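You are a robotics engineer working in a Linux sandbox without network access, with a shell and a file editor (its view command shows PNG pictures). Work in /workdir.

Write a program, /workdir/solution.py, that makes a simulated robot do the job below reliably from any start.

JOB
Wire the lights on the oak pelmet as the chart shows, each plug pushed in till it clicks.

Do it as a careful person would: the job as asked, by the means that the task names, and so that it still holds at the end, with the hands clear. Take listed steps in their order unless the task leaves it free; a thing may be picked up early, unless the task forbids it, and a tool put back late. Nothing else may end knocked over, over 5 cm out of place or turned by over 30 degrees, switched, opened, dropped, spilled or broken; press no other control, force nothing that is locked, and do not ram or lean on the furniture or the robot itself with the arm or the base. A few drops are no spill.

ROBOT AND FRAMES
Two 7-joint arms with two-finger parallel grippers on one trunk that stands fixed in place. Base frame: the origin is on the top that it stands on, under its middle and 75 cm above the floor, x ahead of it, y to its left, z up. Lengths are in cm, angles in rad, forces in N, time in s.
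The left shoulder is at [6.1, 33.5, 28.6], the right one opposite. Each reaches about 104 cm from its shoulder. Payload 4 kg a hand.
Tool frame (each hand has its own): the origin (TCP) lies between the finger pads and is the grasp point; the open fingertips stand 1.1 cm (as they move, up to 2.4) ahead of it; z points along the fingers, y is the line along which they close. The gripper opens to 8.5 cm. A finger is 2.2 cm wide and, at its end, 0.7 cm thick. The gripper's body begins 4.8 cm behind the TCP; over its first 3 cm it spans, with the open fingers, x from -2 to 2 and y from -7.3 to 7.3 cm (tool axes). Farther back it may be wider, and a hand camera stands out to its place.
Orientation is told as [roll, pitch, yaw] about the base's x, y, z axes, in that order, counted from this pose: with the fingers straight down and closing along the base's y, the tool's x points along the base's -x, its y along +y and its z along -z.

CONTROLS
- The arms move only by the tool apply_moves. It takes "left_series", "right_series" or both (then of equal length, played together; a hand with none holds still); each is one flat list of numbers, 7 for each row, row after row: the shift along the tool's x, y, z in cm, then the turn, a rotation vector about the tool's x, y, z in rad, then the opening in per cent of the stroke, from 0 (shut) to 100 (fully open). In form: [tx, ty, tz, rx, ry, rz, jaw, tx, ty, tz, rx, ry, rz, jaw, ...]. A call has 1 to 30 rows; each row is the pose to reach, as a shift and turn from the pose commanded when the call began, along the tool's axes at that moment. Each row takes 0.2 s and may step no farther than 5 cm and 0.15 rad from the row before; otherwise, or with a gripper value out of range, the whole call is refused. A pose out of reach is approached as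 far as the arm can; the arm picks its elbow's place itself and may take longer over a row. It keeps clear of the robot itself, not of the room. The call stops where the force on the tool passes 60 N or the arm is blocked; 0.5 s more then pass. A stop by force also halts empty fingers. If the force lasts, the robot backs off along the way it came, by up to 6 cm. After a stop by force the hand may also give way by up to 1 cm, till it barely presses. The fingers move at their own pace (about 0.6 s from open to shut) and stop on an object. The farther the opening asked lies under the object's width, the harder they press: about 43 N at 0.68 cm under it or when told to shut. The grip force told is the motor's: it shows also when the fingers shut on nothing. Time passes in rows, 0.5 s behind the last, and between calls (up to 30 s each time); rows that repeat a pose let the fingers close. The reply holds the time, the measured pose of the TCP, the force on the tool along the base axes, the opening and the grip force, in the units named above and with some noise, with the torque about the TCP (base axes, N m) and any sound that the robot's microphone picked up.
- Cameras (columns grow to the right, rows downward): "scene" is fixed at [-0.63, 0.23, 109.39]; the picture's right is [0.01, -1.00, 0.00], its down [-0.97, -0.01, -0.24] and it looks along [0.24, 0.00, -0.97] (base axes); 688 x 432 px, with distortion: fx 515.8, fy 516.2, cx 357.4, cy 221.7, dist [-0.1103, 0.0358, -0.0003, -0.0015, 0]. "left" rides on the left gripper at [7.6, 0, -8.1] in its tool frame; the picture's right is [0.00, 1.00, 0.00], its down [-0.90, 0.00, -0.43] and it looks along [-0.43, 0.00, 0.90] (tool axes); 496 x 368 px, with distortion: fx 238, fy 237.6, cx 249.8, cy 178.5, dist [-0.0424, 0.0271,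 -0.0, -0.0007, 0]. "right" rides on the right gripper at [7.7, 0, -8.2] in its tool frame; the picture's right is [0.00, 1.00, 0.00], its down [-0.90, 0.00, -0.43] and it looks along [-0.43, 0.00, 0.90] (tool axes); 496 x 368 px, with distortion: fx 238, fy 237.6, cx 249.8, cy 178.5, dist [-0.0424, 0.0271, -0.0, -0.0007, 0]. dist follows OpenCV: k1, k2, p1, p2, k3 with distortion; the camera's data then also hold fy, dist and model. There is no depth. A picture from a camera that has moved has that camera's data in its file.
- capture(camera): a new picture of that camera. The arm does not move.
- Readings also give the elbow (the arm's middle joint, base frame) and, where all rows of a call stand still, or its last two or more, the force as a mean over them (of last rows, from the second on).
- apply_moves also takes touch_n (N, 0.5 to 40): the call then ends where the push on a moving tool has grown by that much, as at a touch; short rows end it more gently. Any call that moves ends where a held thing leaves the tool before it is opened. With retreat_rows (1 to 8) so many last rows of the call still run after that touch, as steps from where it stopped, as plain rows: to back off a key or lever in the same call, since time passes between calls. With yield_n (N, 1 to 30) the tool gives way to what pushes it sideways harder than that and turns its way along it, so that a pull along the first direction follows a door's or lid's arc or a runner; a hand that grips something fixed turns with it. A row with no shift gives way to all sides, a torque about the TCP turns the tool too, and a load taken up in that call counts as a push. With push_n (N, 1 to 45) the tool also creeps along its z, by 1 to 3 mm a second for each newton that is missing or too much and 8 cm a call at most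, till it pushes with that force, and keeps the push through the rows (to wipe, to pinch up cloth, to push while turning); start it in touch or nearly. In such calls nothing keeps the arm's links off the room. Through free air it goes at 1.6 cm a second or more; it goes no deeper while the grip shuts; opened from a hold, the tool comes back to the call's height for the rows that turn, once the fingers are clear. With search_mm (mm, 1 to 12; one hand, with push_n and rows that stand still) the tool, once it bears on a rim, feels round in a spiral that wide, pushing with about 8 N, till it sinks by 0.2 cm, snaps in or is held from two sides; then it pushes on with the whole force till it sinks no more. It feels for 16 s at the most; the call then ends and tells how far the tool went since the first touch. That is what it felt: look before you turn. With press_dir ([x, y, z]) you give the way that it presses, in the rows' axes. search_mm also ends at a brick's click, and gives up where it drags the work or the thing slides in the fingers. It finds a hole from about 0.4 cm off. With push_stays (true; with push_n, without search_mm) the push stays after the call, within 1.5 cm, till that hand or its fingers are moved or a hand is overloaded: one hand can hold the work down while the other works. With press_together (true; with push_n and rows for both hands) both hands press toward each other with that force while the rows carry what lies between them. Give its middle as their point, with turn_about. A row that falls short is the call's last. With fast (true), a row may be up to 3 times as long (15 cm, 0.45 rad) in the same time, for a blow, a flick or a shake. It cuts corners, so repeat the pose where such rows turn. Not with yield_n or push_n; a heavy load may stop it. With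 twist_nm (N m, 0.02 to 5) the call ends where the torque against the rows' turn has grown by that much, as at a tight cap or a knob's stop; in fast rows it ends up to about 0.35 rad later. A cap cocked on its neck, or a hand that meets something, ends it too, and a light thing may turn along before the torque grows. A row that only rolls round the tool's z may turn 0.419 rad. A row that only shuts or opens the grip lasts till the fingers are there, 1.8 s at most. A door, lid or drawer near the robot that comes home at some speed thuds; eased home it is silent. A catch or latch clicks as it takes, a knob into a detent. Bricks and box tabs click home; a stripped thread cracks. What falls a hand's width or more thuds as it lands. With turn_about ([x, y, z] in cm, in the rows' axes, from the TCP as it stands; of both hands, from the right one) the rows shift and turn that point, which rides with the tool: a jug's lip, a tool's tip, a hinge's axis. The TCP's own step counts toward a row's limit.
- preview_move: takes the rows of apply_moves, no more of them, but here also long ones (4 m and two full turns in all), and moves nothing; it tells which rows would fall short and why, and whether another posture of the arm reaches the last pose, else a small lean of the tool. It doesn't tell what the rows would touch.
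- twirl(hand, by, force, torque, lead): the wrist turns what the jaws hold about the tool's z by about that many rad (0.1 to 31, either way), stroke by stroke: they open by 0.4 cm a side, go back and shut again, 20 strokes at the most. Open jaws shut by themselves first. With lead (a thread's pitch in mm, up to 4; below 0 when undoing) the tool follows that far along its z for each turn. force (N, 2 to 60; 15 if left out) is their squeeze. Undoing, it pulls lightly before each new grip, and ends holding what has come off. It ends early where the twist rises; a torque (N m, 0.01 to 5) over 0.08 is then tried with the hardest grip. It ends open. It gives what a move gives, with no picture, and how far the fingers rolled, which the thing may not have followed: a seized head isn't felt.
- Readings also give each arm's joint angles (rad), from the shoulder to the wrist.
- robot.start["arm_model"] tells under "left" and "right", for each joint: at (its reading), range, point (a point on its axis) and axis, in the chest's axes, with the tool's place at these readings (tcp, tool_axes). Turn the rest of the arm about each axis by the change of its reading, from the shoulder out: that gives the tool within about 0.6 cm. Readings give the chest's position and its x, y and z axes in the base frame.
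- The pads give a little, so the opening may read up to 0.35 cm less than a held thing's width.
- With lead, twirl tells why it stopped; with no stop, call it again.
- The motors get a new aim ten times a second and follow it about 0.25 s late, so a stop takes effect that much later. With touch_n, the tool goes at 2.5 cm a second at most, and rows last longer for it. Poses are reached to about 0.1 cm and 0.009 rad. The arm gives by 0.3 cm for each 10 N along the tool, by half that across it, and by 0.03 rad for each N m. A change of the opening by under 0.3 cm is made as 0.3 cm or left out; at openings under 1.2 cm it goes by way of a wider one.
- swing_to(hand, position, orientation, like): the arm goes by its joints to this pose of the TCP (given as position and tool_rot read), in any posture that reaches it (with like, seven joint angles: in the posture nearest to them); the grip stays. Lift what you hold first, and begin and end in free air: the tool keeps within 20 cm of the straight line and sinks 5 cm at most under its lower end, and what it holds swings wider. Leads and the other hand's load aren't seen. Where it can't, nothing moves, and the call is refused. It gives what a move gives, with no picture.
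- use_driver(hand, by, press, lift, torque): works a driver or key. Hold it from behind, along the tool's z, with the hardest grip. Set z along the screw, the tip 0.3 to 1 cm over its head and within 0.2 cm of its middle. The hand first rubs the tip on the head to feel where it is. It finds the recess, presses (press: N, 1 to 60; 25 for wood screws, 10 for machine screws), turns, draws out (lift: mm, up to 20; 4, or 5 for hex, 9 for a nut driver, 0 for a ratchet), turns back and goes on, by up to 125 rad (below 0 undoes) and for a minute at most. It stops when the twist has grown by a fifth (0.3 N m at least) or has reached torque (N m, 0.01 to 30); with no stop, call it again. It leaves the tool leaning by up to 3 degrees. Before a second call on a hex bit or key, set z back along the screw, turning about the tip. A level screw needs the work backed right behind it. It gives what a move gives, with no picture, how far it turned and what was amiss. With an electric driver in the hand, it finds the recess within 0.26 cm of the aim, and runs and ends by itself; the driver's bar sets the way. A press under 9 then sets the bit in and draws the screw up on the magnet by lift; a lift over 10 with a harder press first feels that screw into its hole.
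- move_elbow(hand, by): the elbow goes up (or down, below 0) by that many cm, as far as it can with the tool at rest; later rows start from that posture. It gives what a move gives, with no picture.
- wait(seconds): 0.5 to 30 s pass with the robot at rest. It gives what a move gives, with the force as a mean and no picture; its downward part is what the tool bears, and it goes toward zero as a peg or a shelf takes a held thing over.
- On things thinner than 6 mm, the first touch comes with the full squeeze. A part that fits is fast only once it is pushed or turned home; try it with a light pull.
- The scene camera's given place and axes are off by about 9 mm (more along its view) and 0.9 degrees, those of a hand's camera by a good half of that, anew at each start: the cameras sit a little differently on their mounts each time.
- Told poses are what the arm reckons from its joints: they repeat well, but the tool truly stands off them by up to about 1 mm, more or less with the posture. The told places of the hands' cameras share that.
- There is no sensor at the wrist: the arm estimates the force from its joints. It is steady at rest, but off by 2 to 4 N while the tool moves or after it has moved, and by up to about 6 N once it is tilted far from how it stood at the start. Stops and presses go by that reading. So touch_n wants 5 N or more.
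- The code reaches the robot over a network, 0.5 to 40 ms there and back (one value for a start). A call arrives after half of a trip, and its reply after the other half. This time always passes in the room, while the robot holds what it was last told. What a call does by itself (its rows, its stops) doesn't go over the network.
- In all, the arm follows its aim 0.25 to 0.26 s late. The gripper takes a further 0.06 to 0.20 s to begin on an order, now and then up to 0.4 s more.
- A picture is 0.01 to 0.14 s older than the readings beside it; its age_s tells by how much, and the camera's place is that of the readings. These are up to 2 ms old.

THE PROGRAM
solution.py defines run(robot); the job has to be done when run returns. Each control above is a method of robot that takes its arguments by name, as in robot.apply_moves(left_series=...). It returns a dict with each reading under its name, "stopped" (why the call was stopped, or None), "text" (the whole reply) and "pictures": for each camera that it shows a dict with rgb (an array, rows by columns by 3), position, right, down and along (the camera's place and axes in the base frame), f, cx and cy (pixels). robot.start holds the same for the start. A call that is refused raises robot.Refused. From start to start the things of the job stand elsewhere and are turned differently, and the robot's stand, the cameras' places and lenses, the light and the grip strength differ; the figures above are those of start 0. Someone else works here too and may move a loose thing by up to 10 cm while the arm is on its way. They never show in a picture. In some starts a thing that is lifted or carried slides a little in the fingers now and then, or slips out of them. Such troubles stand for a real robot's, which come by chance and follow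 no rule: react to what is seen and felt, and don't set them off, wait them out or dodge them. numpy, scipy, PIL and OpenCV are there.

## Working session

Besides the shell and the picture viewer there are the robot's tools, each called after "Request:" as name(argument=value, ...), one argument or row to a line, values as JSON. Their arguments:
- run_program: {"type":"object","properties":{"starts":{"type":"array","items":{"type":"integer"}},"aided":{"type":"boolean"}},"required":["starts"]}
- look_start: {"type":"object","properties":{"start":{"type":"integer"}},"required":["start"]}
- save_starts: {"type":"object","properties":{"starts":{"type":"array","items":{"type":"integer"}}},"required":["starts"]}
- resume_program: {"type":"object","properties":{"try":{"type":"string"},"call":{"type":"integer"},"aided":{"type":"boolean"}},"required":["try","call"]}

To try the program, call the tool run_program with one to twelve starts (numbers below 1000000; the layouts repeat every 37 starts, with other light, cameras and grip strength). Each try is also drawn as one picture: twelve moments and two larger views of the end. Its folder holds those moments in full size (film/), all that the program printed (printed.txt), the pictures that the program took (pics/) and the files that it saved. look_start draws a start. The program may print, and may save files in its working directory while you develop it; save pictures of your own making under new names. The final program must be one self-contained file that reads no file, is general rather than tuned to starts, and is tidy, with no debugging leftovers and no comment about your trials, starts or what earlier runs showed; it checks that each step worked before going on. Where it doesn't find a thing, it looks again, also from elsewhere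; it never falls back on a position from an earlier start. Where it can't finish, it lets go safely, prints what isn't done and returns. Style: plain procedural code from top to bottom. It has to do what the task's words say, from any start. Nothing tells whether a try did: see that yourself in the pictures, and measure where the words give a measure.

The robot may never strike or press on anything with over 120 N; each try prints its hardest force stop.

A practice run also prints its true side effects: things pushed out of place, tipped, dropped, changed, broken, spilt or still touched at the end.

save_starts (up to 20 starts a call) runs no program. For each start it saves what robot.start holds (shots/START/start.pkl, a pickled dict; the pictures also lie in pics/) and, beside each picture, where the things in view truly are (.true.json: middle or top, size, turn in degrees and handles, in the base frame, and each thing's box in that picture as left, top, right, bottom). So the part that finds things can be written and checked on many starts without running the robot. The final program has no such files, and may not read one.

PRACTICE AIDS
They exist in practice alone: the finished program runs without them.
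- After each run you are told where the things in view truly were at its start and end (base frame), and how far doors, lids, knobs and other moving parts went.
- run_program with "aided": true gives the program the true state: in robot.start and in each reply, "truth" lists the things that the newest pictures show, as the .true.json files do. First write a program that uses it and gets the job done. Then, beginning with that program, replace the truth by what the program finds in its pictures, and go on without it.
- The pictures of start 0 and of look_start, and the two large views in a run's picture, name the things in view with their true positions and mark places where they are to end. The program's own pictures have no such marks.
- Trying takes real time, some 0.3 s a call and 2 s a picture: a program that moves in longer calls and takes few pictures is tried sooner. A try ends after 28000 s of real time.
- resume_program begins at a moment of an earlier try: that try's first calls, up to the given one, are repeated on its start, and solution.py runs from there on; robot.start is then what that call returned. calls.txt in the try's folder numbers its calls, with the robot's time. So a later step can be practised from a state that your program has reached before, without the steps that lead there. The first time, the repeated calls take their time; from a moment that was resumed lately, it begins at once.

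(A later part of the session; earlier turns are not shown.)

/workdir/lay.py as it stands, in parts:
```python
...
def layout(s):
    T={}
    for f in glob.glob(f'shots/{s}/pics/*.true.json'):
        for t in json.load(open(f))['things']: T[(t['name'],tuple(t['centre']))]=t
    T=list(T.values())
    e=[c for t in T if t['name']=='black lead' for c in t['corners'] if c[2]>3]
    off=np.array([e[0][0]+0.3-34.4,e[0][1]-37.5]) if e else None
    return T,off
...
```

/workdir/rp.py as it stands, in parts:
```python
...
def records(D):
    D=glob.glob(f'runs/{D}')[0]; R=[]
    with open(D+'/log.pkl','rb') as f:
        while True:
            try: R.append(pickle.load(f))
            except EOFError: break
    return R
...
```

```bash
cd /workdir && for d in runs/011* runs/012*; do echo "== $d"; cat $d/printed.txt | head -5; tail -1 $d/calls.txt; done; ls runs/012_start23
```

```text
== runs/011_start10
DIN l; S1 r; L1 l; DOUT l; SIN r; S3 r; S2 r; L2 l; L3 r; left: set()
327 463.4 s apply_moves
== runs/011_start19
DIN l; DOUT l aside; S1 r; L1 l; DOUT l; high; SIN r miss; high; SIN l miss; S3 r; high; SIN r miss; S2 r; L2 l; L3 r; high; SIN l miss; high; SIN r miss; SIN l; left: set() pop
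434 600.4 s apply_moves
== runs/011_start21
L1 r aside!; high; L1 r miss; L1 l aside; DIN l; S1 r aside; DOUT r; SIN l; S1 r; L1 r; S3 l; S2 r; L2 r; L3 l; left: set()
411 575.0 s apply_moves
== runs/011_start23
S1 l; L1 l; DIN l; DOUT l; SIN r; off; off; stuck; unseen; S3 r miss; high; S3 r miss; S2 r; L2 l; L3 r; left: {'SPLITTER 3'}
365 509.6 s apply_moves
== runs/011_start3
DIN l; S1 l; L1 l; DOUT l; SIN r; S3 r; off; off; off; S2 r; L2 l; off; off; off; L3 r; left: set()
357 471.1 s apply_moves
== runs/011_start30
DIN l; DOUT l aside; S1 r; L1 l; DOUT l; SIN r; S3 r; S2 r; L2 l; L3 r; left: set()
348 481.8 s apply_moves
== runs/012_start11
DIN l; unreached; S1 l; S1 r; L1 r; unreached; DOUT l!; S2 r; unreached; yellow aside l!; unreached; yellow aside l!; unreached; yellow aside l!; L3 r; unreached; S3 l!; (r0.3 t0.2); blue aside r; unseen; S3 l!; L2 r; S3 r; DOUT r; (r0.4 t0.3); SIN r; left: set()
497 777.5 s apply_moves
== runs/012_start19
DIN l; S1 l; L1 l; DOUT r; SIN r; L2 r; S2 l; unreached; L3 r!; unseen; L3 r; (r0.9 t0.6); unreached; L3 r!; blue aside l; gap 1.88; L3 r!; high; L3 r!; gap 1.88; L3 r!; left: {'SPLITTER 3', 'LAMP 3'}
421 706.4 s apply_moves
== runs/012_start22
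DIN l; S1 l; L1 r; DOUT l; SIN r; L2 r; S2 l; L3 l; S3 l; left: set()
405 678.2 s apply_moves
== runs/012_start23
DIN l; (r-0.0 t0.2); unreached; S1 l; DOUT r; (r0.8 t0.6); gap 1.85; SIN r!; SIN r; L1 r; S1 r; L2 r; unreached; S2 l!; S2 r; L3 r; unreached; S3 l!; S3 r; left: set()
438 729.7 s apply_moves
== runs/012_start35
DIN l; S1 l; L1 l; DOUT r; SIN r; L2 r; S2 l; unreached; L3 r!; L3 r; (r0.4 t0.3); S3 l; left: set()
379 618.4 s apply_moves
== runs/012_start6
DIN l; L1 l; S1 r; unreached; DOUT l; S2 r; L2 r; unreached; DOUT l!; L3 r; S3 l; (r0.2 t0.0); unreached; DOUT l!; unreached; DOUT l!; unreached; DOUT l!; unreached; DOUT l!; unreached; DOUT l!; left: {'DIMMER OUT', 'SPLITTER IN'}
393 627.6 s apply_moves
calls.txt
film
film.png
log.pkl
pics
printed.txt
solution.py
```

```bash
cd /workdir && sed -n '/^def free_spot/,$p' vers/29_192622.py; cat rp.py mont.py; python3 view.py s 011_start10
```

```text
def free_spot(job, top, loose, plug, yaw, making_way_for=None):
    """A clear place to lay the plug at with this yaw, and a grip that gets it there; or None."""
    scale = top["scale"]
    points = top["points"][::scale, ::scale]
    foreign = sum(share for colour, share in top["shares"].items() if colour != plug["colour"]) + ~top["seen"]
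    crowding = cv2.blur(foreign.astype(np.float32), (5 * scale + 1,) * 2)[::scale, ::scale]
    mate, end = other_end(job, loose, plug)
    x, y = np.moveaxis(points - job["pelmet"], -1, 0)
    cost = 0.15 * np.linalg.norm(points - plug["centre"], axis=-1) + 25 * crowding
    cost[(x > -5) | (y < -36) | (y > 41) | (points[..., 0] < 13)] = np.inf
    cost[plug["side"] * (points[..., 1] - end[1]) < 5] = np.inf
    if mate is None:
        cost[np.linalg.norm(points - end, axis=-1) > LEAD_LENGTH[plug["colour"]] - 6] = np.inf
    for other in loose.values():
        if other is not plug:
            cost += 3 * np.maximum(5 - np.linalg.norm(points - other["centre"], axis=-1), 0)
            cost += 3 * np.maximum(3.5 - distance_to_line(other["centre"], points, points - 10 * heading(yaw)), 0)
    if making_way_for:
        for offset in ([0, 0], [1.7, 0], [0, 1], [0, -1]):
            cost[in_the_way(job, loose, making_way_for, points + offset)] = np.inf
    for index in np.argsort(cost, axis=None)[:90:3]:
        index = np.unravel_index(index, cost.shape)
        grip = cost[index] < np.inf and choose_grip(job, plug, points[index], yaw, (0.0, np.pi, -np.pi))
        if grip:
            return plug, grip, (points[index], yaw)
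    return None


def blockers_of(job, loose, plug):
    return [other for other in loose.values()
            if other["colour"] != plug["colour"] and in_the_way(job, loose, plug, other["centre"])]


def choose_step(job, top, loose):
    """The next step as (plug, grip, spot): into its socket where spot is None, else aside.

    Leads are wired one after the other, each on top of the last, so that none hooks round another.
    """
    options = []
    for socket, plug in loose.items():
        if goes_first(job, loose, plug):
            begun = plug["colour"] != "blue" and job["plugged"].intersection(CHART[plug["colour"]])
            cost = TURN[socket] - 12 * bool(begun) + hindrance(job, top, loose, plug)
            options.append((cost + 3 * len(blockers_of(job, loose, plug)), plug))
    for _, plug in sorted(options, key=lambda option: option[0]):
        for other in sorted(blockers_of(job, loose, plug), key=lambda other: hindrance(job, top, loose, other)):
            if hindrance(job, top, loose, other) < 10 and job["asides"].count(other["socket"]) < 2:
                if other["socket"] in ("SPLITTER 3", "DIMMER IN") and not blockers_of(job, loose, other):
                    plug = other
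                    break
                step = free_spot(job, top, loose, other, other["yaw"], plug)
                if step:
                    return step
        grip = choose_grip(job, plug, socket_place(job, plug["socket"])[:2] + [-3, 0], 0.0)
        step = (plug, grip, None) if grip else free_spot(job, top, loose, plug, 0.0)
        if step:
            return step
    return None


# ---------------------------------------------------------------- handling a plug

def carry(job, grip, centre, yaw, lift, **options):
    """Move the hand so that the plug in it, or to be in it, comes to this pose."""
    return move(job, grip["hand"], tcp_for(grip, centre, yaw, lift), grip["pitch"], yaw + grip["flip"], **options)


def holding(job, hand):
    return 1.15 < reading(job, hand, "finger_gap") < 1.6


def let_go(job, hand):
    move(job, hand, gap=2.3)
    shift(job, hand, [0, 0, 5], step=2.5)


def look_closely(job, plug, grip):
    """Find the plug again in pictures from above its left and its right. Gives their top view, or None."""
    hand, yaw = grip["hand"], plug["yaw"] + grip["skew"]
    ahead = (7.6 * np.cos(grip["pitch"]) - 10.4 * np.sin(grip["pitch"])) * heading(yaw + grip["flip"])
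    if job[hand]["pose"][2] > 14:
        carry(job, grip, plug["centre"] + ahead, yaw, 11.0, gap=STROKE)
    views = []
    for aside in (4.5, -4.5):
        carry(job, grip, plug["centre"] + ahead + aside * heading(yaw + np.pi / 2), yaw, 6.5, gap=STROKE, hold=2)
        views.append(look(job, hand))
    tops = [top_view(job, [view], plug["centre"] - 8, (16, 16), 14) for view in views]
    found = []
    for top in tops:
        near = top["seen"] & (np.linalg.norm(top["points"] - plug["centre"], axis=-1) < 3.0)
        found += find_plugs(top, plug["colour"], 1, near, 120)
    if len(found) < 2 or max(abs(wrap(one["yaw"] - plug["yaw"])) for one in found) > 0.8:
        return None
    plug["centre"] = np.mean([one["centre"] for one in found], axis=0)
    plug["yaw"] += np.mean([wrap(one["yaw"] - plug["yaw"]) for one in found])
    return tops[0]


def pick(job, loose, plug, grip):
    """Look at the plug closely, then grip it. Tells whether the hand holds it."""
    hand = grip["hand"]
    call_in(job, hand)
    top = look_closely(job, plug, grip)
    if top is None:
        print("unseen")
        return False
    yaw = plug["yaw"] + grip["skew"]
    grip["clearance"] = 0.52 if clutter(top, loose, plug)[1] > 0.03 else 0.2
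    if not carry(job, grip, plug["centre"], yaw, 4.0, gap=2.4 + 3 * abs(grip["skew"]), hold=3):
        print("unreached")
        return False
    carry(job, grip, plug["centre"], yaw, 0.0, step=0.5, touch_n=8)
    if reading(job, hand, "position")[2] > tcp_for(grip, plug["centre"], yaw, 0.35)[2]:
        shift(job, hand, [0, 0, 4])
        print("high")
        return False
    move(job, hand, gap=0.0)
    if not holding(job, hand):
        print("gap", reading(job, hand, "finger_gap"))
        let_go(job, hand)
        return False
    return True


def bring(job, plug, grip, centre, yaw, lift):
    """Lift the plug and carry it to above a pose, stopping if its lead catches."""
    return (carry(job, grip, plug["centre"], plug["yaw"] + grip["skew"], lift, touch_n=9)
            and carry(job, grip, centre, yaw, lift, touch_n=9) and holding(job, grip["hand"]))


def lift_across(job, plug, grip, mate, centre):
    """Lift the whole lead off the bench, so that it drags nothing along, and lay it toward the socket."""
    length, side = LEAD_LENGTH[plug["colour"]], plug["side"]
    if not carry(job, grip, plug["centre"], plug["yaw"] + grip["skew"], 8.0, touch_n=9):
        return False
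    start = np.array([max(mate["centre"][0] + 1, 27), mate["centre"][1]])
    for place, turn, lift in ((start + [0, 5 * side], 0.0, length - 3), (start + [0, 8 * side], 0.0, length + 4),
                              (centre - [5, 13 * side], 0.8 * side, length + 4),
                              (centre - [5, 12 * side], 0.8 * side, length - 1),
                              (centre - [1, 4 * side], 0.8 * side, 14), (centre, 0.0, 5.5)):
        carry(job, grip, place, turn, lift, step=1.0, hold=2)
        if job["reply"]["stopped"] or not holding(job, grip["hand"]):
            return False
    return True


def lay_down(job, grip):
    """Lower whatever the hand holds onto the bench, clear of the pelmet, and let go."""
    hand = grip["hand"]
    x, y, z, _, yaw, _ = job[hand]["pose"]
    grounded = tcp_for(grip, np.zeros(2), yaw, 0.05)
    x = min(x, job["pelmet"][0] - 5.5 + grounded[0])
    if holding(job, hand):
        move(job, hand, [x, y, z], touch_n=9)
        move(job, hand, [x, y, grounded[2]], step=0.5, touch_n=6)
    let_go(job, hand)
    return np.array([x, y]) - grounded[:2]


def push_in(job, grip, face):
    """Push the plug along x in short steps. Tells "home" at the click, "off" if the pin is on the face, else "stuck"."""
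    hand = grip["hand"]
    x, y, z = job[hand]["pose"][:3]
    seated = tcp_for(grip, np.array([face + SEATED_X, 0.0]), 0.0, 0.0)[0]
    rest = reading(job, hand, "contact_force")[0]
    for depth in np.arange(-0.9, 3.2, 0.4):
        heard, before = len(job["heard"]), x
        moved = move(job, hand, [seated + depth, y, z], step=0.4)
        x, push = reading(job, hand, "position")[0], rest - reading(job, hand, "contact_force")[0]
        if "snap" in job["heard"][heard:] or "click" in job["heard"][heard:]:
            move(job, hand, [x + 0.1, y, z])
            return "home"
        if push > 11 and x < seated - (0.6 if x - before < 0.06 else 0.9):
            return "off"
        if not moved or push > 42 or x > seated + 0.7:
            break
    return "stuck"


def insert(job, grip, socket):
    """Put the held plug into a socket, feeling a little to each side if the pin misses the hole."""
    for aside, up in ((0, 0), (0, -0.4), (0, 0.4), (0.35, 0), (-0.35, 0)):
        if not carry(job, grip, socket + [-3.2, aside], 0.0, SOCKET_Z - PLUG_Z + up, step=0.5, touch_n=8):
            return False
        if aside == up == 0:
            look(job, grip["hand"])
        start = job[grip["hand"]]["pose"][:3].copy()
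        result = push_in(job, grip, socket[0])
        if result == "home":
            return True
        print(result)
        move(job, grip["hand"], start, step=0.6)
        if result == "stuck":
            return False
    return False


def wire(job, loose, plug, grip):
    """Take a plug to its socket and push it home. One that sits askew is laid down and gripped anew."""
    hand, socket = grip["hand"], socket_place(job, plug["socket"])[:2]
    mate, end = other_end(job, loose, plug)
    dragged = mate and np.linalg.norm(socket - [11, 0] - end) > LEAD_LENGTH[plug["colour"]] - 6
    for attempt in range(3):
        if not pick(job, loose, plug, grip):
            return "miss"
        if attempt == 0 and dragged and plug["colour"] == "yellow":
            there = lift_across(job, plug, grip, mate, socket - [5.5, 0])
        else:
            there = bring(job, plug, grip, socket - [5.5, 0], 0.0, 5.5)
        if not there:
            lay_down(job, grip)
            return "caught"
        if insert(job, grip, socket):
            job["plugged"].add(plug["socket"])
            let_go(job, hand)
            go_to_lookout(job, hand, SOCKET_Y[plug["socket"]], z=12.0)
            look(job, hand)
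            return "ok"
        plug["centre"], plug["yaw"] = lay_down(job, grip), 0.0
        grip = choose_grip(job, plug, socket - [3, 0], 0.0, hands=(hand,)) or grip
    return "fail"


def run(robot):
    job = {"robot": robot, "reply": robot.start, "heard": "", "plugged": set(), "misses": [], "asides": []}
    for hand in SIDE:
        job[hand] = {"pose": np.zeros(6), "gap": STROKE, "parked": False, "mount": np.zeros(6)}
        adopt_measured_pose(job, hand)
    for hand in [hand for hand in SIDE if not set_posture(job, hand)]:
        print("swing", hand, set_posture(job, hand))
    if not (find_pelmet(job) and calibrate(job, "right") and calibrate(job, "left")):
        print("Not done: the pelmet's sockets were not found, so nothing is wired.")
        return
    for _ in range(20):
        top, loose = survey(job)
        step = choose_step(job, top, loose)
        if step is None or len(job["misses"]) > 5:
            break
        plug, grip, spot = step
        socket = plug["socket"]
        if not spot:
            result = wire(job, loose, plug, grip)
        elif pick(job, loose, plug, grip):
            job["asides"].append(socket)
            result = "aside" + "!" * (not bring(job, plug, grip, *spot, 2.0))
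            lay_down(job, grip)
        else:
            result = "miss"
        if result in ("miss", "caught", "fail"):
            job["misses"].append((plug["colour"], plug["centre"], grip["hand"]))
        print(socket[0] + socket.split()[1], grip["hand"][0], result.replace("ok", ""))
    for hand in SIDE:
        park(job, hand)
    print("left:", set(SOCKET_Y) - job["plugged"], "pop" * job["heard"].count("pop"))
import pickle,glob,importlib.util,sys,numpy as np,cv2,os
def records(D):
    D=glob.glob(f'runs/{D}')[0]; R=[]
    with open(D+'/log.pkl','rb') as f:
        while True:
            try: R.append(pickle.load(f))
            except EOFError: break
    return R
def mod(*files):
    import types; m=types.ModuleType('m'); src='\n'.join(open(f).read() for f in files); open('/tmp/_m.py','w').write(src); exec(compile(src,'/tmp/_m.py','exec'),m.__dict__); return m
def things(r):
    T=r.get('truth') or []; return T['things'] if isinstance(T,dict) else T
def views(m,D):
    """all pictures of a run as views (mounts zero), with truth"""
    R=records(D); last=R[0][2]; V=[]; mounts={'left':np.zeros(6),'right':np.zeros(6)}
    for i,(n,kw,out) in enumerate(R[1:],1):
        if n=='capture':
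            class Rb:
                def capture(s,camera): return out
            h=kw['camera']; job={'robot':Rb(),'reply':last,h:{'mount':mounts[h]}}
            v=m.look(job,h); v['truth']=things(out); v['call']=i; v['gap']=last[h+'_finger_gap']; v['force']=last[h+'_finger_force']; V.append(v)
        elif 'left_position' in out: last=out
    return V,mounts
def calibrated(m,D):
    V,mounts=views(m,D); f=f'/tmp/cal_{D}.pkl'
    if os.path.exists(f):
        p,ms=pickle.load(open(f,'rb'))
        for h in ms: mounts[h][:]=ms[h]
        return V,p
    job={h:{'mount':mounts[h]} for h in mounts}; job['pelmet'],sc=m.match_pelmet(V[:2]); k=2
    for h in ('left','right'):
        vs=[]
        while V[k]['hand']==h and len(vs)<8: vs.append(V[k]); k+=1
        print(D,h,round(sc,2),len(vs),m.fit_mount(job,h,vs))
    pickle.dump((job['pelmet'],mounts),open(f,'wb')); return V,job['pelmet']
import sys,cv2,numpy as np
def mont(files,out,cols,scale=1.0,labels=None):
    ims=[cv2.imread(f) if isinstance(f,str) else f for f in files]
    ims=[cv2.resize(i,None,fx=scale,fy=scale,interpolation=cv2.INTER_CUBIC) for i in ims]
    h=max(i.shape[0] for i in ims); w=max(i.shape[1] for i in ims)
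    rows=(len(ims)+cols-1)//cols
    M=np.zeros((rows*h,cols*w,3),np.uint8)
    for k,i in enumerate(ims):
        r,c=divmod(k,cols); M[r*h:r*h+i.shape[0],c*w:c*w+i.shape[1]]=i
        l=labels[k] if labels else (files[k][-28:] if isinstance(files[k],str) else str(k))
        cv2.putText(M,str(l),(c*w+3,r*h+14),0,0.45,(0,255,255),1)
    cv2.imwrite(out,M)
if __name__=='__main__':
    mont(sys.argv[4:],sys.argv[1],int(sys.argv[2]),float(sys.argv[3]))
```

View /workdir/v/a.png

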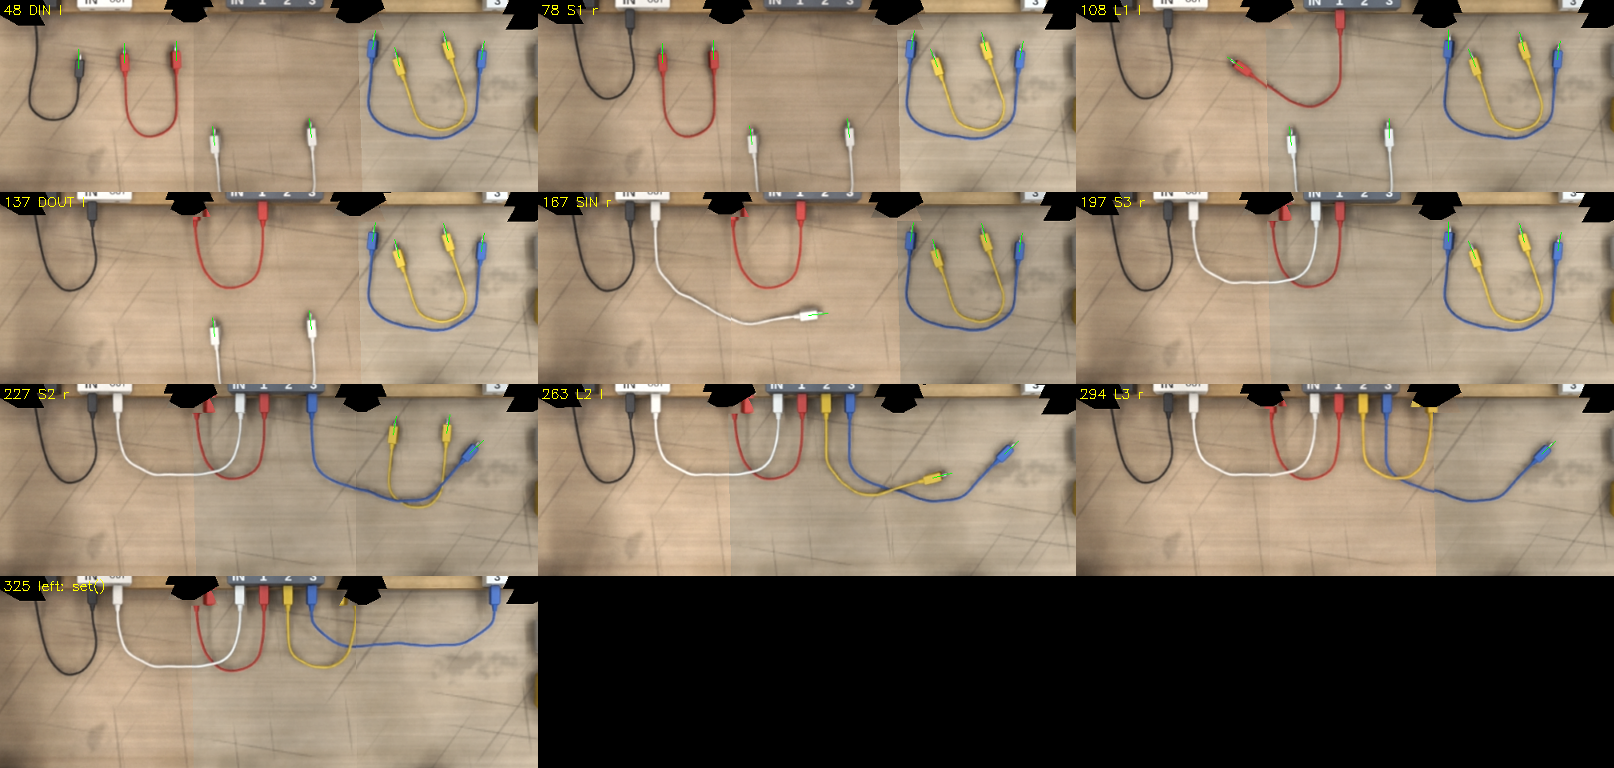

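```bash
cd /workdir && cat lay.py; ls shots | wc -l; python3 view.py s 011_start23; cp v/a.png v/c.png;  python3 view.py s 011_start21 0 15; ls v
```

```text
import json,glob,numpy as np,cv2
from mont import mont
COL={'black':(0,0,0),'white':(255,255,255),'red':(0,0,220),'yellow':(0,220,240),'blue':(220,80,0)}
SOCK={'black':[29.3],'white':[25.7,6.1],'red':[12.5,2.7],'yellow':[-0.7,-10.5],'blue':[-4.1,-32.5]}
def layout(s):
    T={}
    for f in glob.glob(f'shots/{s}/pics/*.true.json'):
        for t in json.load(open(f))['things']: T[(t['name'],tuple(t['centre']))]=t
    T=list(T.values())
    e=[c for t in T if t['name']=='black lead' for c in t['corners'] if c[2]>3]
    off=np.array([e[0][0]+0.3-34.4,e[0][1]-37.5]) if e else None
    return T,off
if __name__=='__main__':
  ims=[];lab=[]
  for s in range(37):
    T,off=layout(s)
    k=4.4; im=np.full((int(32*k),int(88*k),3),(130,160,190),np.uint8)
    o=off if off is not None else np.zeros(2)
    px=lambda p:(int((45-(p[1]-o[1]))*k),int((37-(p[0]-o[0]))*k))
    for c,ys in SOCK.items():
        for y in ys: cv2.circle(im,px([34.4+o[0],y+o[1]]),3,COL[c],-1)
    cv2.circle(im,px([5,0]),8,(60,60,60),-1)
    for sy in (33,-33): cv2.circle(im,px([6,sy]),8,(200,200,200),-1)
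    for t in T:
        c=t['name'].split()[0]
        if t['name'].endswith('plug'):
            a=np.radians(t['yaw']+90); d=np.array([np.cos(a),np.sin(a)]); p=np.array(t['centre'][:2])
            cv2.line(im,px(p-2*d),px(p+1.3*d),COL[c],5); cv2.line(im,px(p),px(p+2.5*d),COL[c],1)
        if t['name'].endswith('lead') and c in COL:
            cv2.polylines(im,[np.array([px(p) for p in t['corners']])],True,COL[c],1)
    ims.append(im); lab.append(f'{s} {None if off is None else np.round(off)}')
  mont(ims,'v/a.png',5,1,lab)
40
a.png
a0.png
a2.png
b.png
c.png
```

View /workdir/v/c.png

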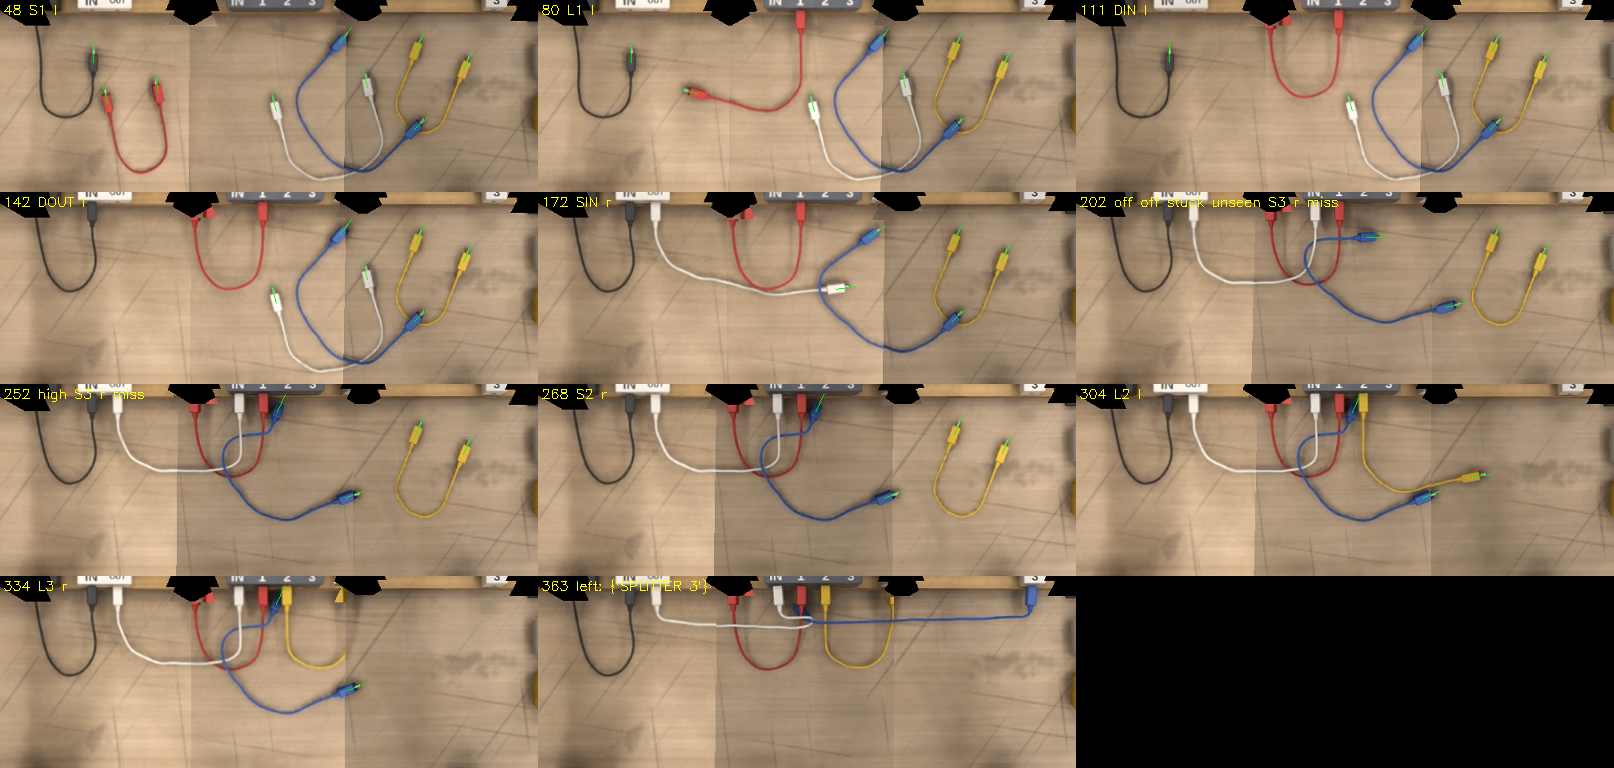

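View /workdir/v/a.png

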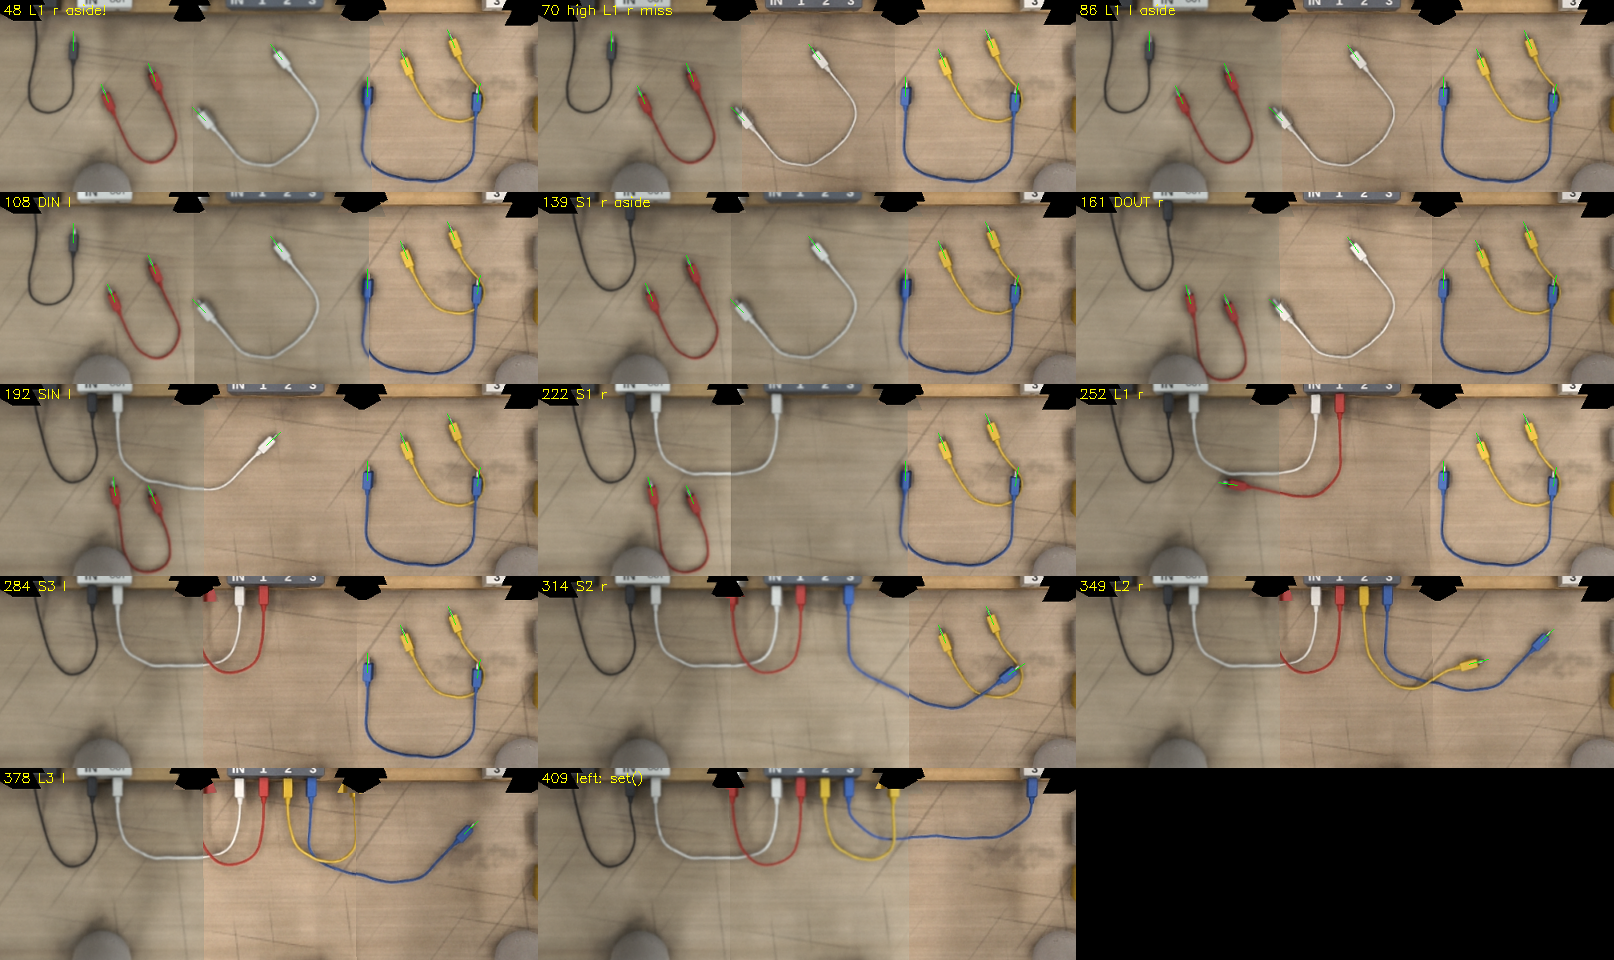

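```bash
cd /workdir && python3 lay.py && python3 - <<'E'
from lay import *
T,off=layout(23)
for t in T:
    if 'lead' in t['name'] or 'plug' in t['name']: print({k:v for k,v in t.items() if k!='box'})
E
```

```text
{'name': 'black lead', 'centre': [28.9, 30.0, 0.7], 'corners': [[24.0, 31.6, 0.2], [24.3, 25.6, 0.2], [39.1, 32.5, 3.1], [39.1, 32.5, 3.1]], 'top_z': 3.2}
{'name': 'black plug', 'centre': [31.7, 24.3, 0.7], 'size': [1.4, 1.3, 4.6], 'yaw': -91.0, 'tilt': 90, 'foot_top_z': [0.0, 1.3]}
{'name': 'red lead', 'centre': [18.6, 16.7, 0.3], 'corners': [[14.7, 18.5, 0.2], [16.1, 13.4, 0.2], [24.9, 13.9, 0.7], [23.4, 21.7, 0.7]], 'top_z': 0.7}
{'name': 'red plug', 'centre': [25.5, 22.1, 0.7], 'size': [1.4, 1.3, 4.6], 'yaw': -79.0, 'tilt': 90, 'foot_top_z': [0.0, 1.3]}
{'name': 'red plug', 'centre': [27.0, 14.3, 0.7], 'size': [1.4, 1.3, 4.6], 'yaw': -79.0, 'tilt': 90, 'foot_top_z': [0.0, 1.3]}
{'name': 'white lead', 'centre': [17.6, -13.6, 0.3], 'corners': [[13.6, -9.7, 0.2], [17.1, -20.0, 0.2], [25.9, -19.1, 0.7], [22.4, -4.7, 0.7]], 'top_z': 0.7}
{'name': 'white plug', 'centre': [24.4, -4.2, 0.7], 'size': [1.4, 1.3, 4.6], 'yaw': -76.0, 'tilt': 90, 'foot_top_z': [0.0, 1.3]}
{'name': 'white plug', 'centre': [27.9, -18.7, 0.7], 'size': [1.4, 1.3, 4.6], 'yaw': -77.0, 'tilt': 90, 'foot_top_z': [0.0, 1.3]}
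{'name': 'blue lead', 'centre': [21.3, -13.5, 0.4], 'corners': [[14.6, -17.2, 0.5], [19.9, -24.3, 1.1], [33.1, -12.7, 0.7], [25.7, -7.5, 0.2]], 'top_z': 1.1}
{'name': 'blue plug', 'centre': [34.7, -14.0, 0.7], 'size': [1.4, 1.3, 4.6], 'yaw': -130.0, 'tilt': 90, 'foot_top_z': [0.0, 1.3]}
{'name': 'blue plug', 'centre': [21.4, -25.8, 1.0], 'size': [1.4, 1.3, 4.6], 'yaw': -134.0, 'tilt': 88, 'foot_top_z': [0.2, 1.7]}
{'name': 'yellow lead', 'centre': [24.8, -27.0, 0.3], 'corners': [[20.8, -28.5, 0.2], [28.6, -32.8, 0.7], [31.5, -25.3, 0.7], [23.8, -23.1, 0.2]], 'top_z': 0.7}
{'name': 'yellow plug', 'centre': [33.5, -26.1, 0.7], 'size': [1.4, 1.3, 4.6], 'yaw': -111.0, 'tilt': 90, 'foot_top_z': [0.0, 1.3]}
{'name': 'yellow plug', 'centre': [30.6, -33.5, 0.7], 'size': [1.4, 1.3, 4.6], 'yaw': -111.0, 'tilt': 90, 'foot_top_z': [0.0, 1.3]}
```

View /workdir/v/a.png

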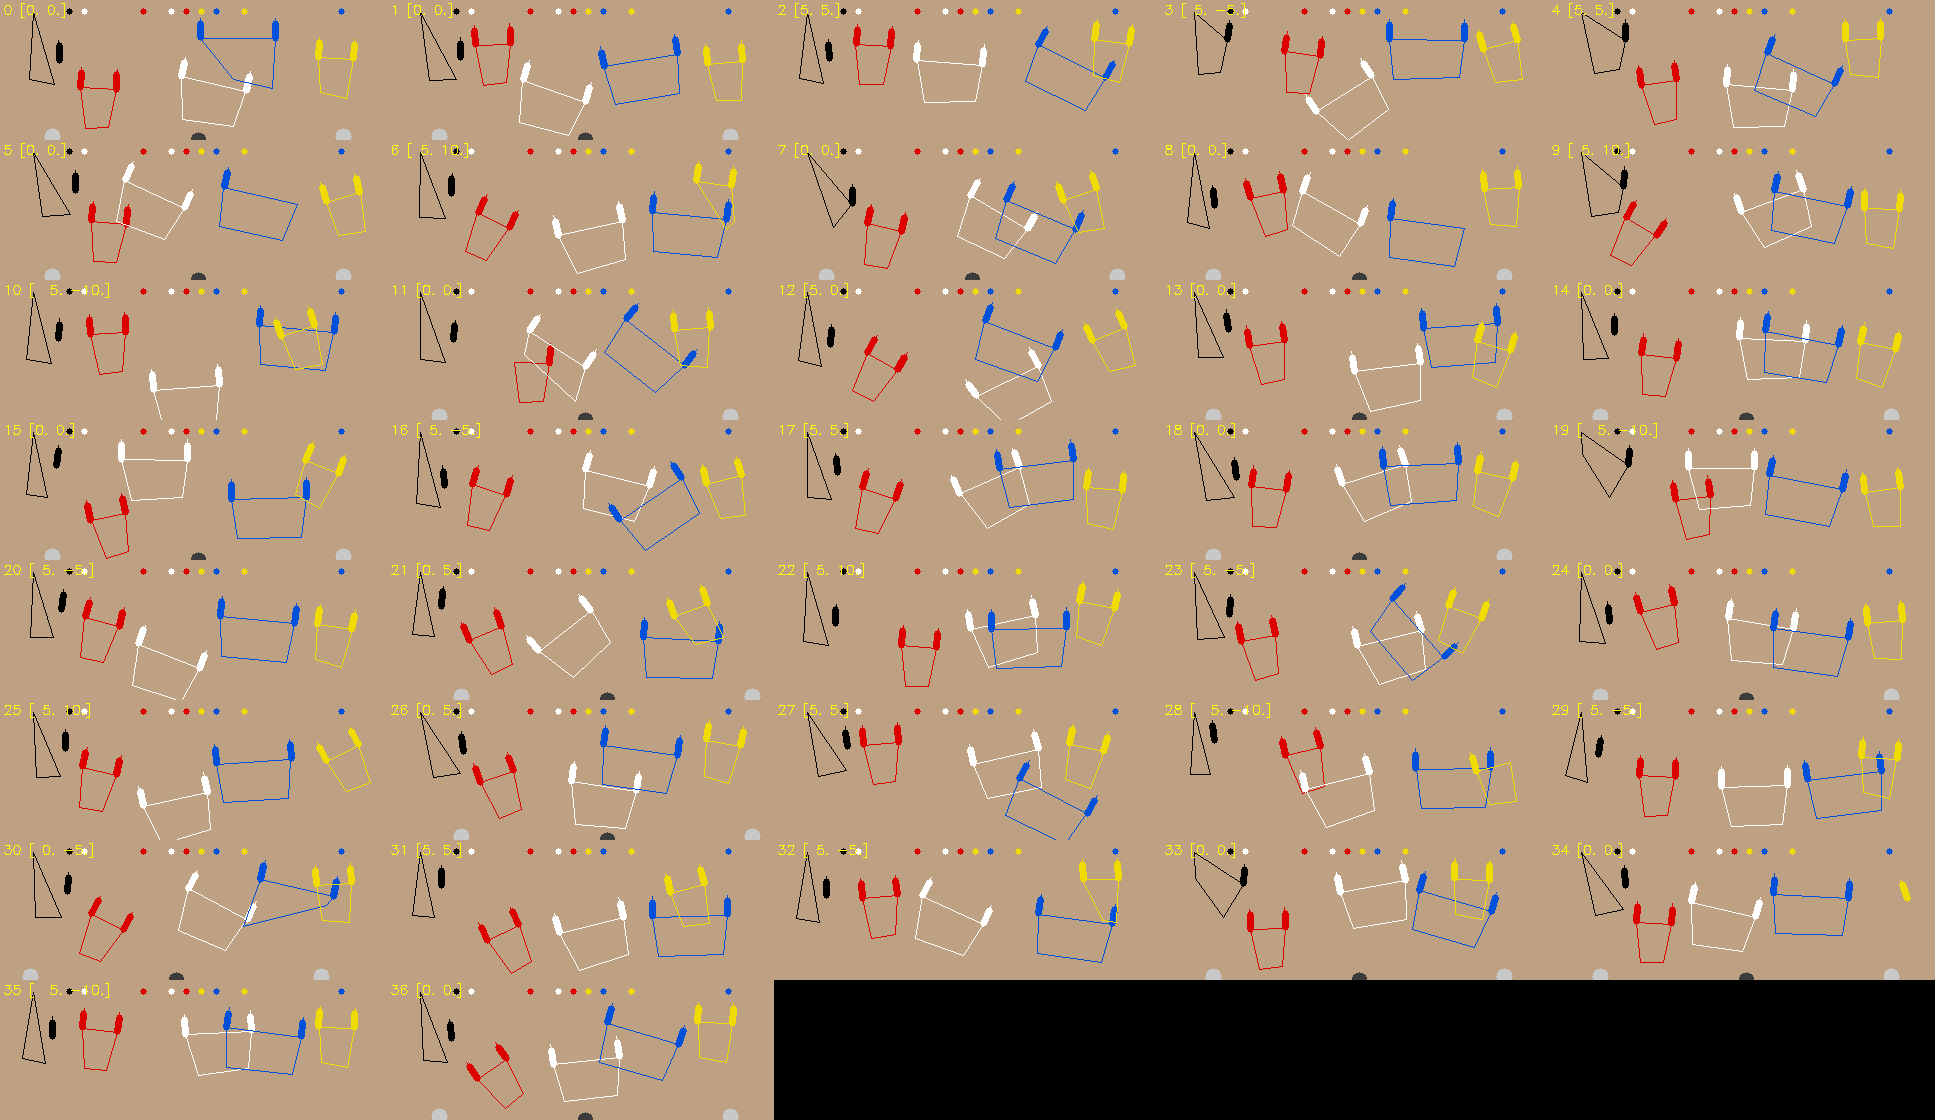

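```bash
cd /workdir && python3 - <<'E'
from lay import *
for s in range(37):
    T,off=layout(s)
    out=[]
    for t in T:
        if t['name'].endswith('plug') and t['centre'][2]>0.75: out.append(f"{t['name'][:3]}P{t['centre'][2]}")
        if t['name'].endswith('lead') and t['name'][:5]!='black' and t['centre'][2]>0.35: out.append(f"{t['name'][:3]}L{t['centre'][2]}/{t['top_z']}")
    if out: print(s,' '.join(sorted(set(out))),end=' | ')
print()
from rp import *
for D in sorted(glob.glob('runs/01[12]_*')):
    R=records(D[5:]); g=[]
    for i,(n,kw,o) in enumerate(R):
        if n=='apply_moves' and 'snap' in str(o.get('heard')):
            h='left' if 'left_series' in kw else 'right'; g.append(o[h+'_finger_gap'])
    print(D[5:],g)
E
```

```text
4 whiL0.4/0.7 | 7 whiL0.4/0.7 | 9 bluL0.4/0.7 | 13 yelL0.4/0.7 | 14 whiL0.4/0.7 | 17 bluL0.4/0.7 | 18 whiL0.4/0.7 | 19 redL0.4/0.7 | 23 bluL0.4/1.1 bluP1.0 | 27 bluL0.4/0.7 | 29 bluL0.4/0.7 | 35 whiL0.4/0.7 | 36 whiL0.4/0.7 | 
011_start10 [1.41, 1.41, 1.41, 1.41, 1.41, 1.41, 1.41, 1.41, 1.41]
011_start19 [1.4, 1.4, 1.4, 1.4, 1.4, 1.4, 1.4, 1.4, 1.4]
011_start21 [1.4, 1.4, 1.4, 1.4, 1.4, 1.4, 1.4, 1.4, 1.4]
011_start23 [1.4, 1.4, 1.4, 1.4, 1.4, 1.4, 1.4, 1.4]
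011_start3 [1.4, 1.4, 1.4, 1.4, 1.4, 1.4, 1.4, 1.4, 1.4]
011_start30 [1.4, 1.4, 1.4, 1.4, 1.4, 1.4, 1.4, 1.4, 1.4]
012_start11 [1.39, 1.39, 1.39, 1.39, 1.39, 1.39, 1.39, 1.39, 1.39]
012_start19 [1.4, 1.4, 1.4, 1.4, 1.4, 1.4, 1.4]
012_start22 [1.4, 1.4, 1.4, 1.4, 1.4, 1.4, 1.4, 1.4, 1.4]
012_start23 [1.4, 1.4, 1.4, 1.4, 1.4, 1.4, 1.4, 1.4, 1.4]
012_start35 [1.4, 1.4, 1.4, 1.4, 1.4, 1.4, 1.4, 1.4, 1.4]
012_start6 [1.4, 1.4, 1.4, 1.4, 1.4, 1.4, 1.4]
```

```bash
cd /workdir && python3 - <<'E'
from rp import *
for D,a,b in (('012_start6',0,215),):
    R=records(D); last={}
    for i,(n,kw,o) in enumerate(R[:b]):
        if n=='apply_moves' and i>=a:
            h='left' if 'left_series' in kw else 'right'
            q=np.array(o[h+'_joint angles'])
            if h=='left' and (h not in last or np.abs(q-last[h]).max()>0.35):
                last[h]=q; print(i,h[0],np.round(o[h+'_position']).astype(int).tolist(),np.round(o[h+'_tool_rot'][1:],1).tolist(),np.round(q,1).tolist(),'OOR' if 'out of reach' in o['text'] else '')
print(R[0][2]['arm_model']['left']['range'])
E
```

```text
3 l [34, 17, 21] [0.2, 0.0] [-0.1, 0.4, -0.7, 1.9, 0.1, 1.2, 2.5] 
7 l [30, 58, 20] [0.1, 0.8] [-1.0, 0.3, -0.2, 1.9, 0.1, 1.1, 3.1] 
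26 l [37, 37, 19] [0.5, 0.0] [-0.5, 0.6, -0.6, 1.7, 0.3, 1.5, 2.9] 
27 l [37, 32, 16] [0.0, 0.0] [-0.6, 0.3, -0.7, 2.1, 0.3, 0.8, 2.8] 
29 l [36, 30, 9] [0.0, 0.4] [-0.3, 0.5, -0.5, 2.2, 0.4, 0.6, 2.3] 
31 l [36, 34, 9] [0.0, -0.4] [-0.6, 0.5, -0.8, 2.2, 0.6, 0.7, 2.9] 
33 l [38, 32, 11] [0.4, 0.0] [-0.5, 0.7, -0.8, 1.8, 0.4, 1.2, 2.6] 
35 l [37, 17, 16] [0.0, 0.0] [-0.2, 0.4, -0.9, 2.0, 0.4, 0.9, 2.2] 
37 l [36, 15, 9] [0.0, 0.4] [0.0, 0.6, -0.6, 2.1, 0.5, 0.7, 1.8] 
39 l [36, 19, 9] [0.0, -0.4] [-0.2, 0.6, -0.9, 2.1, 0.7, 0.8, 2.4] 
41 l [38, 17, 11] [0.4, -0.0] [-0.1, 0.8, -0.8, 1.7, 0.4, 1.2, 2.4] 
45 l [38, 37, 20] [0.5, -0.0] [-0.6, 0.7, -0.9, 1.6, 0.4, 1.5, 2.8] 
50 l [39, 40, 14] [0.0, -0.0] [-0.9, 0.5, -1.0, 2.1, 0.6, 0.8, 2.8] 
56 l [32, 40, 2] [0.0, -0.1] [-0.7, 0.6, -0.6, 2.4, 1.1, 0.4, 2.4] 
59 l [33, 39, 8] [0.0, -0.0] [-0.9, 0.5, -0.8, 2.3, 0.8, 0.6, 2.6] 
72 l [38, 39, 12] [0.5, 0.0] [-0.6, 0.8, -0.8, 1.7, 0.5, 1.4, 2.7] 
74 l [38, 11, 20] [0.5, -0.0] [-0.1, 0.8, -0.9, 1.5, 0.3, 1.5, 2.3] 
76 l [37, 37, 20] [0.5, 0.0] [-0.6, 0.7, -0.9, 1.7, 0.4, 1.5, 2.8] 
81 l [32, 31, 14] [0.2, -0.5] [-0.7, 0.5, -1.1, 2.2, 0.6, 1.0, 2.8] 
87 l [27, 34, 3] [0.2, -0.5] [-0.5, 0.7, -0.8, 2.5, 1.1, 0.6, 2.4] 
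89 l [27, 34, 11] [0.2, -0.5] [-0.8, 0.5, -1.1, 2.4, 0.7, 0.8, 2.8] 
90 l [27, 26, 33] [0.2, 0.0] [-1.5, 0.2, -2.0, 1.9, 0.2, 1.5, 2.6] 
91 l [25, 9, 33] [0.1, 0.8] [-1.5, -0.0, -2.1, 1.8, -0.2, 1.3, 1.7] 
93 l [31, 19, 17] [0.1, 0.8] [-2.0, -0.3, -2.1, 2.1, -0.5, 1.0, 2.5] 
94 l [34, 22, 8] [0.1, 0.0] [-2.8, -0.5, -3.0, 2.2, -0.2, 0.7, 3.1] 
106 l [38, 22, 12] [0.5, 0.0] [-2.9, -0.7, -3.1, 1.7, -0.1, 1.3, 3.1] 
108 l [38, 11, 19] [0.5, 0.0] [-2.5, -0.6, -2.8, 1.5, -0.3, 1.6, 3.0] 
110 l [38, 25, 20] [0.5, 0.0] [-3.0, -0.5, -3.1, 1.6, -0.1, 1.5, 3.1] OOR
149 l [27, 18, 14] [0.1, 0.3] [-2.4, -0.3, -2.7, 2.2, -0.3, 0.8, 2.7] 
155 l [22, 16, 3] [0.2, 0.2] [-2.5, -0.6, -3.0, 2.5, -0.7, 0.3, 3.0] 
158 l [27, 2, 43] [0.1, 0.0] [-1.9, -0.3, -2.6, 1.2, -0.2, 1.8, 2.4] 
159 l [27, 12, 43] [0.2, 0.8] [-1.8, 0.0, -2.4, 1.5, -0.1, 1.7, 1.8] 
161 l [32, 29, 22] [0.2, 0.8] [-2.3, -0.2, -2.1, 2.1, -0.3, 1.1, 2.7] 
162 l [33, 33, 14] [0.2, 0.3] [-3.1, -0.3, -2.9, 2.2, -0.1, 0.8, 3.1] OOR
174 l [38, 11, 19] [0.5, 0.0] [-2.5, -0.6, -2.8, 1.5, -0.3, 1.6, 3.0] 
176 l [38, 25, 19] [0.5, 0.0] [-3.0, -0.5, -3.1, 1.6, -0.1, 1.5, 3.1] OOR
[[-3.05433, 3.05433], [-2.19911, 2.19911], [-3.05433, 3.05433], [0.03491, 2.53073], [-3.05433, 3.05433], [-2.04204, 2.04204], [-3.05433, 3.05433]]
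```

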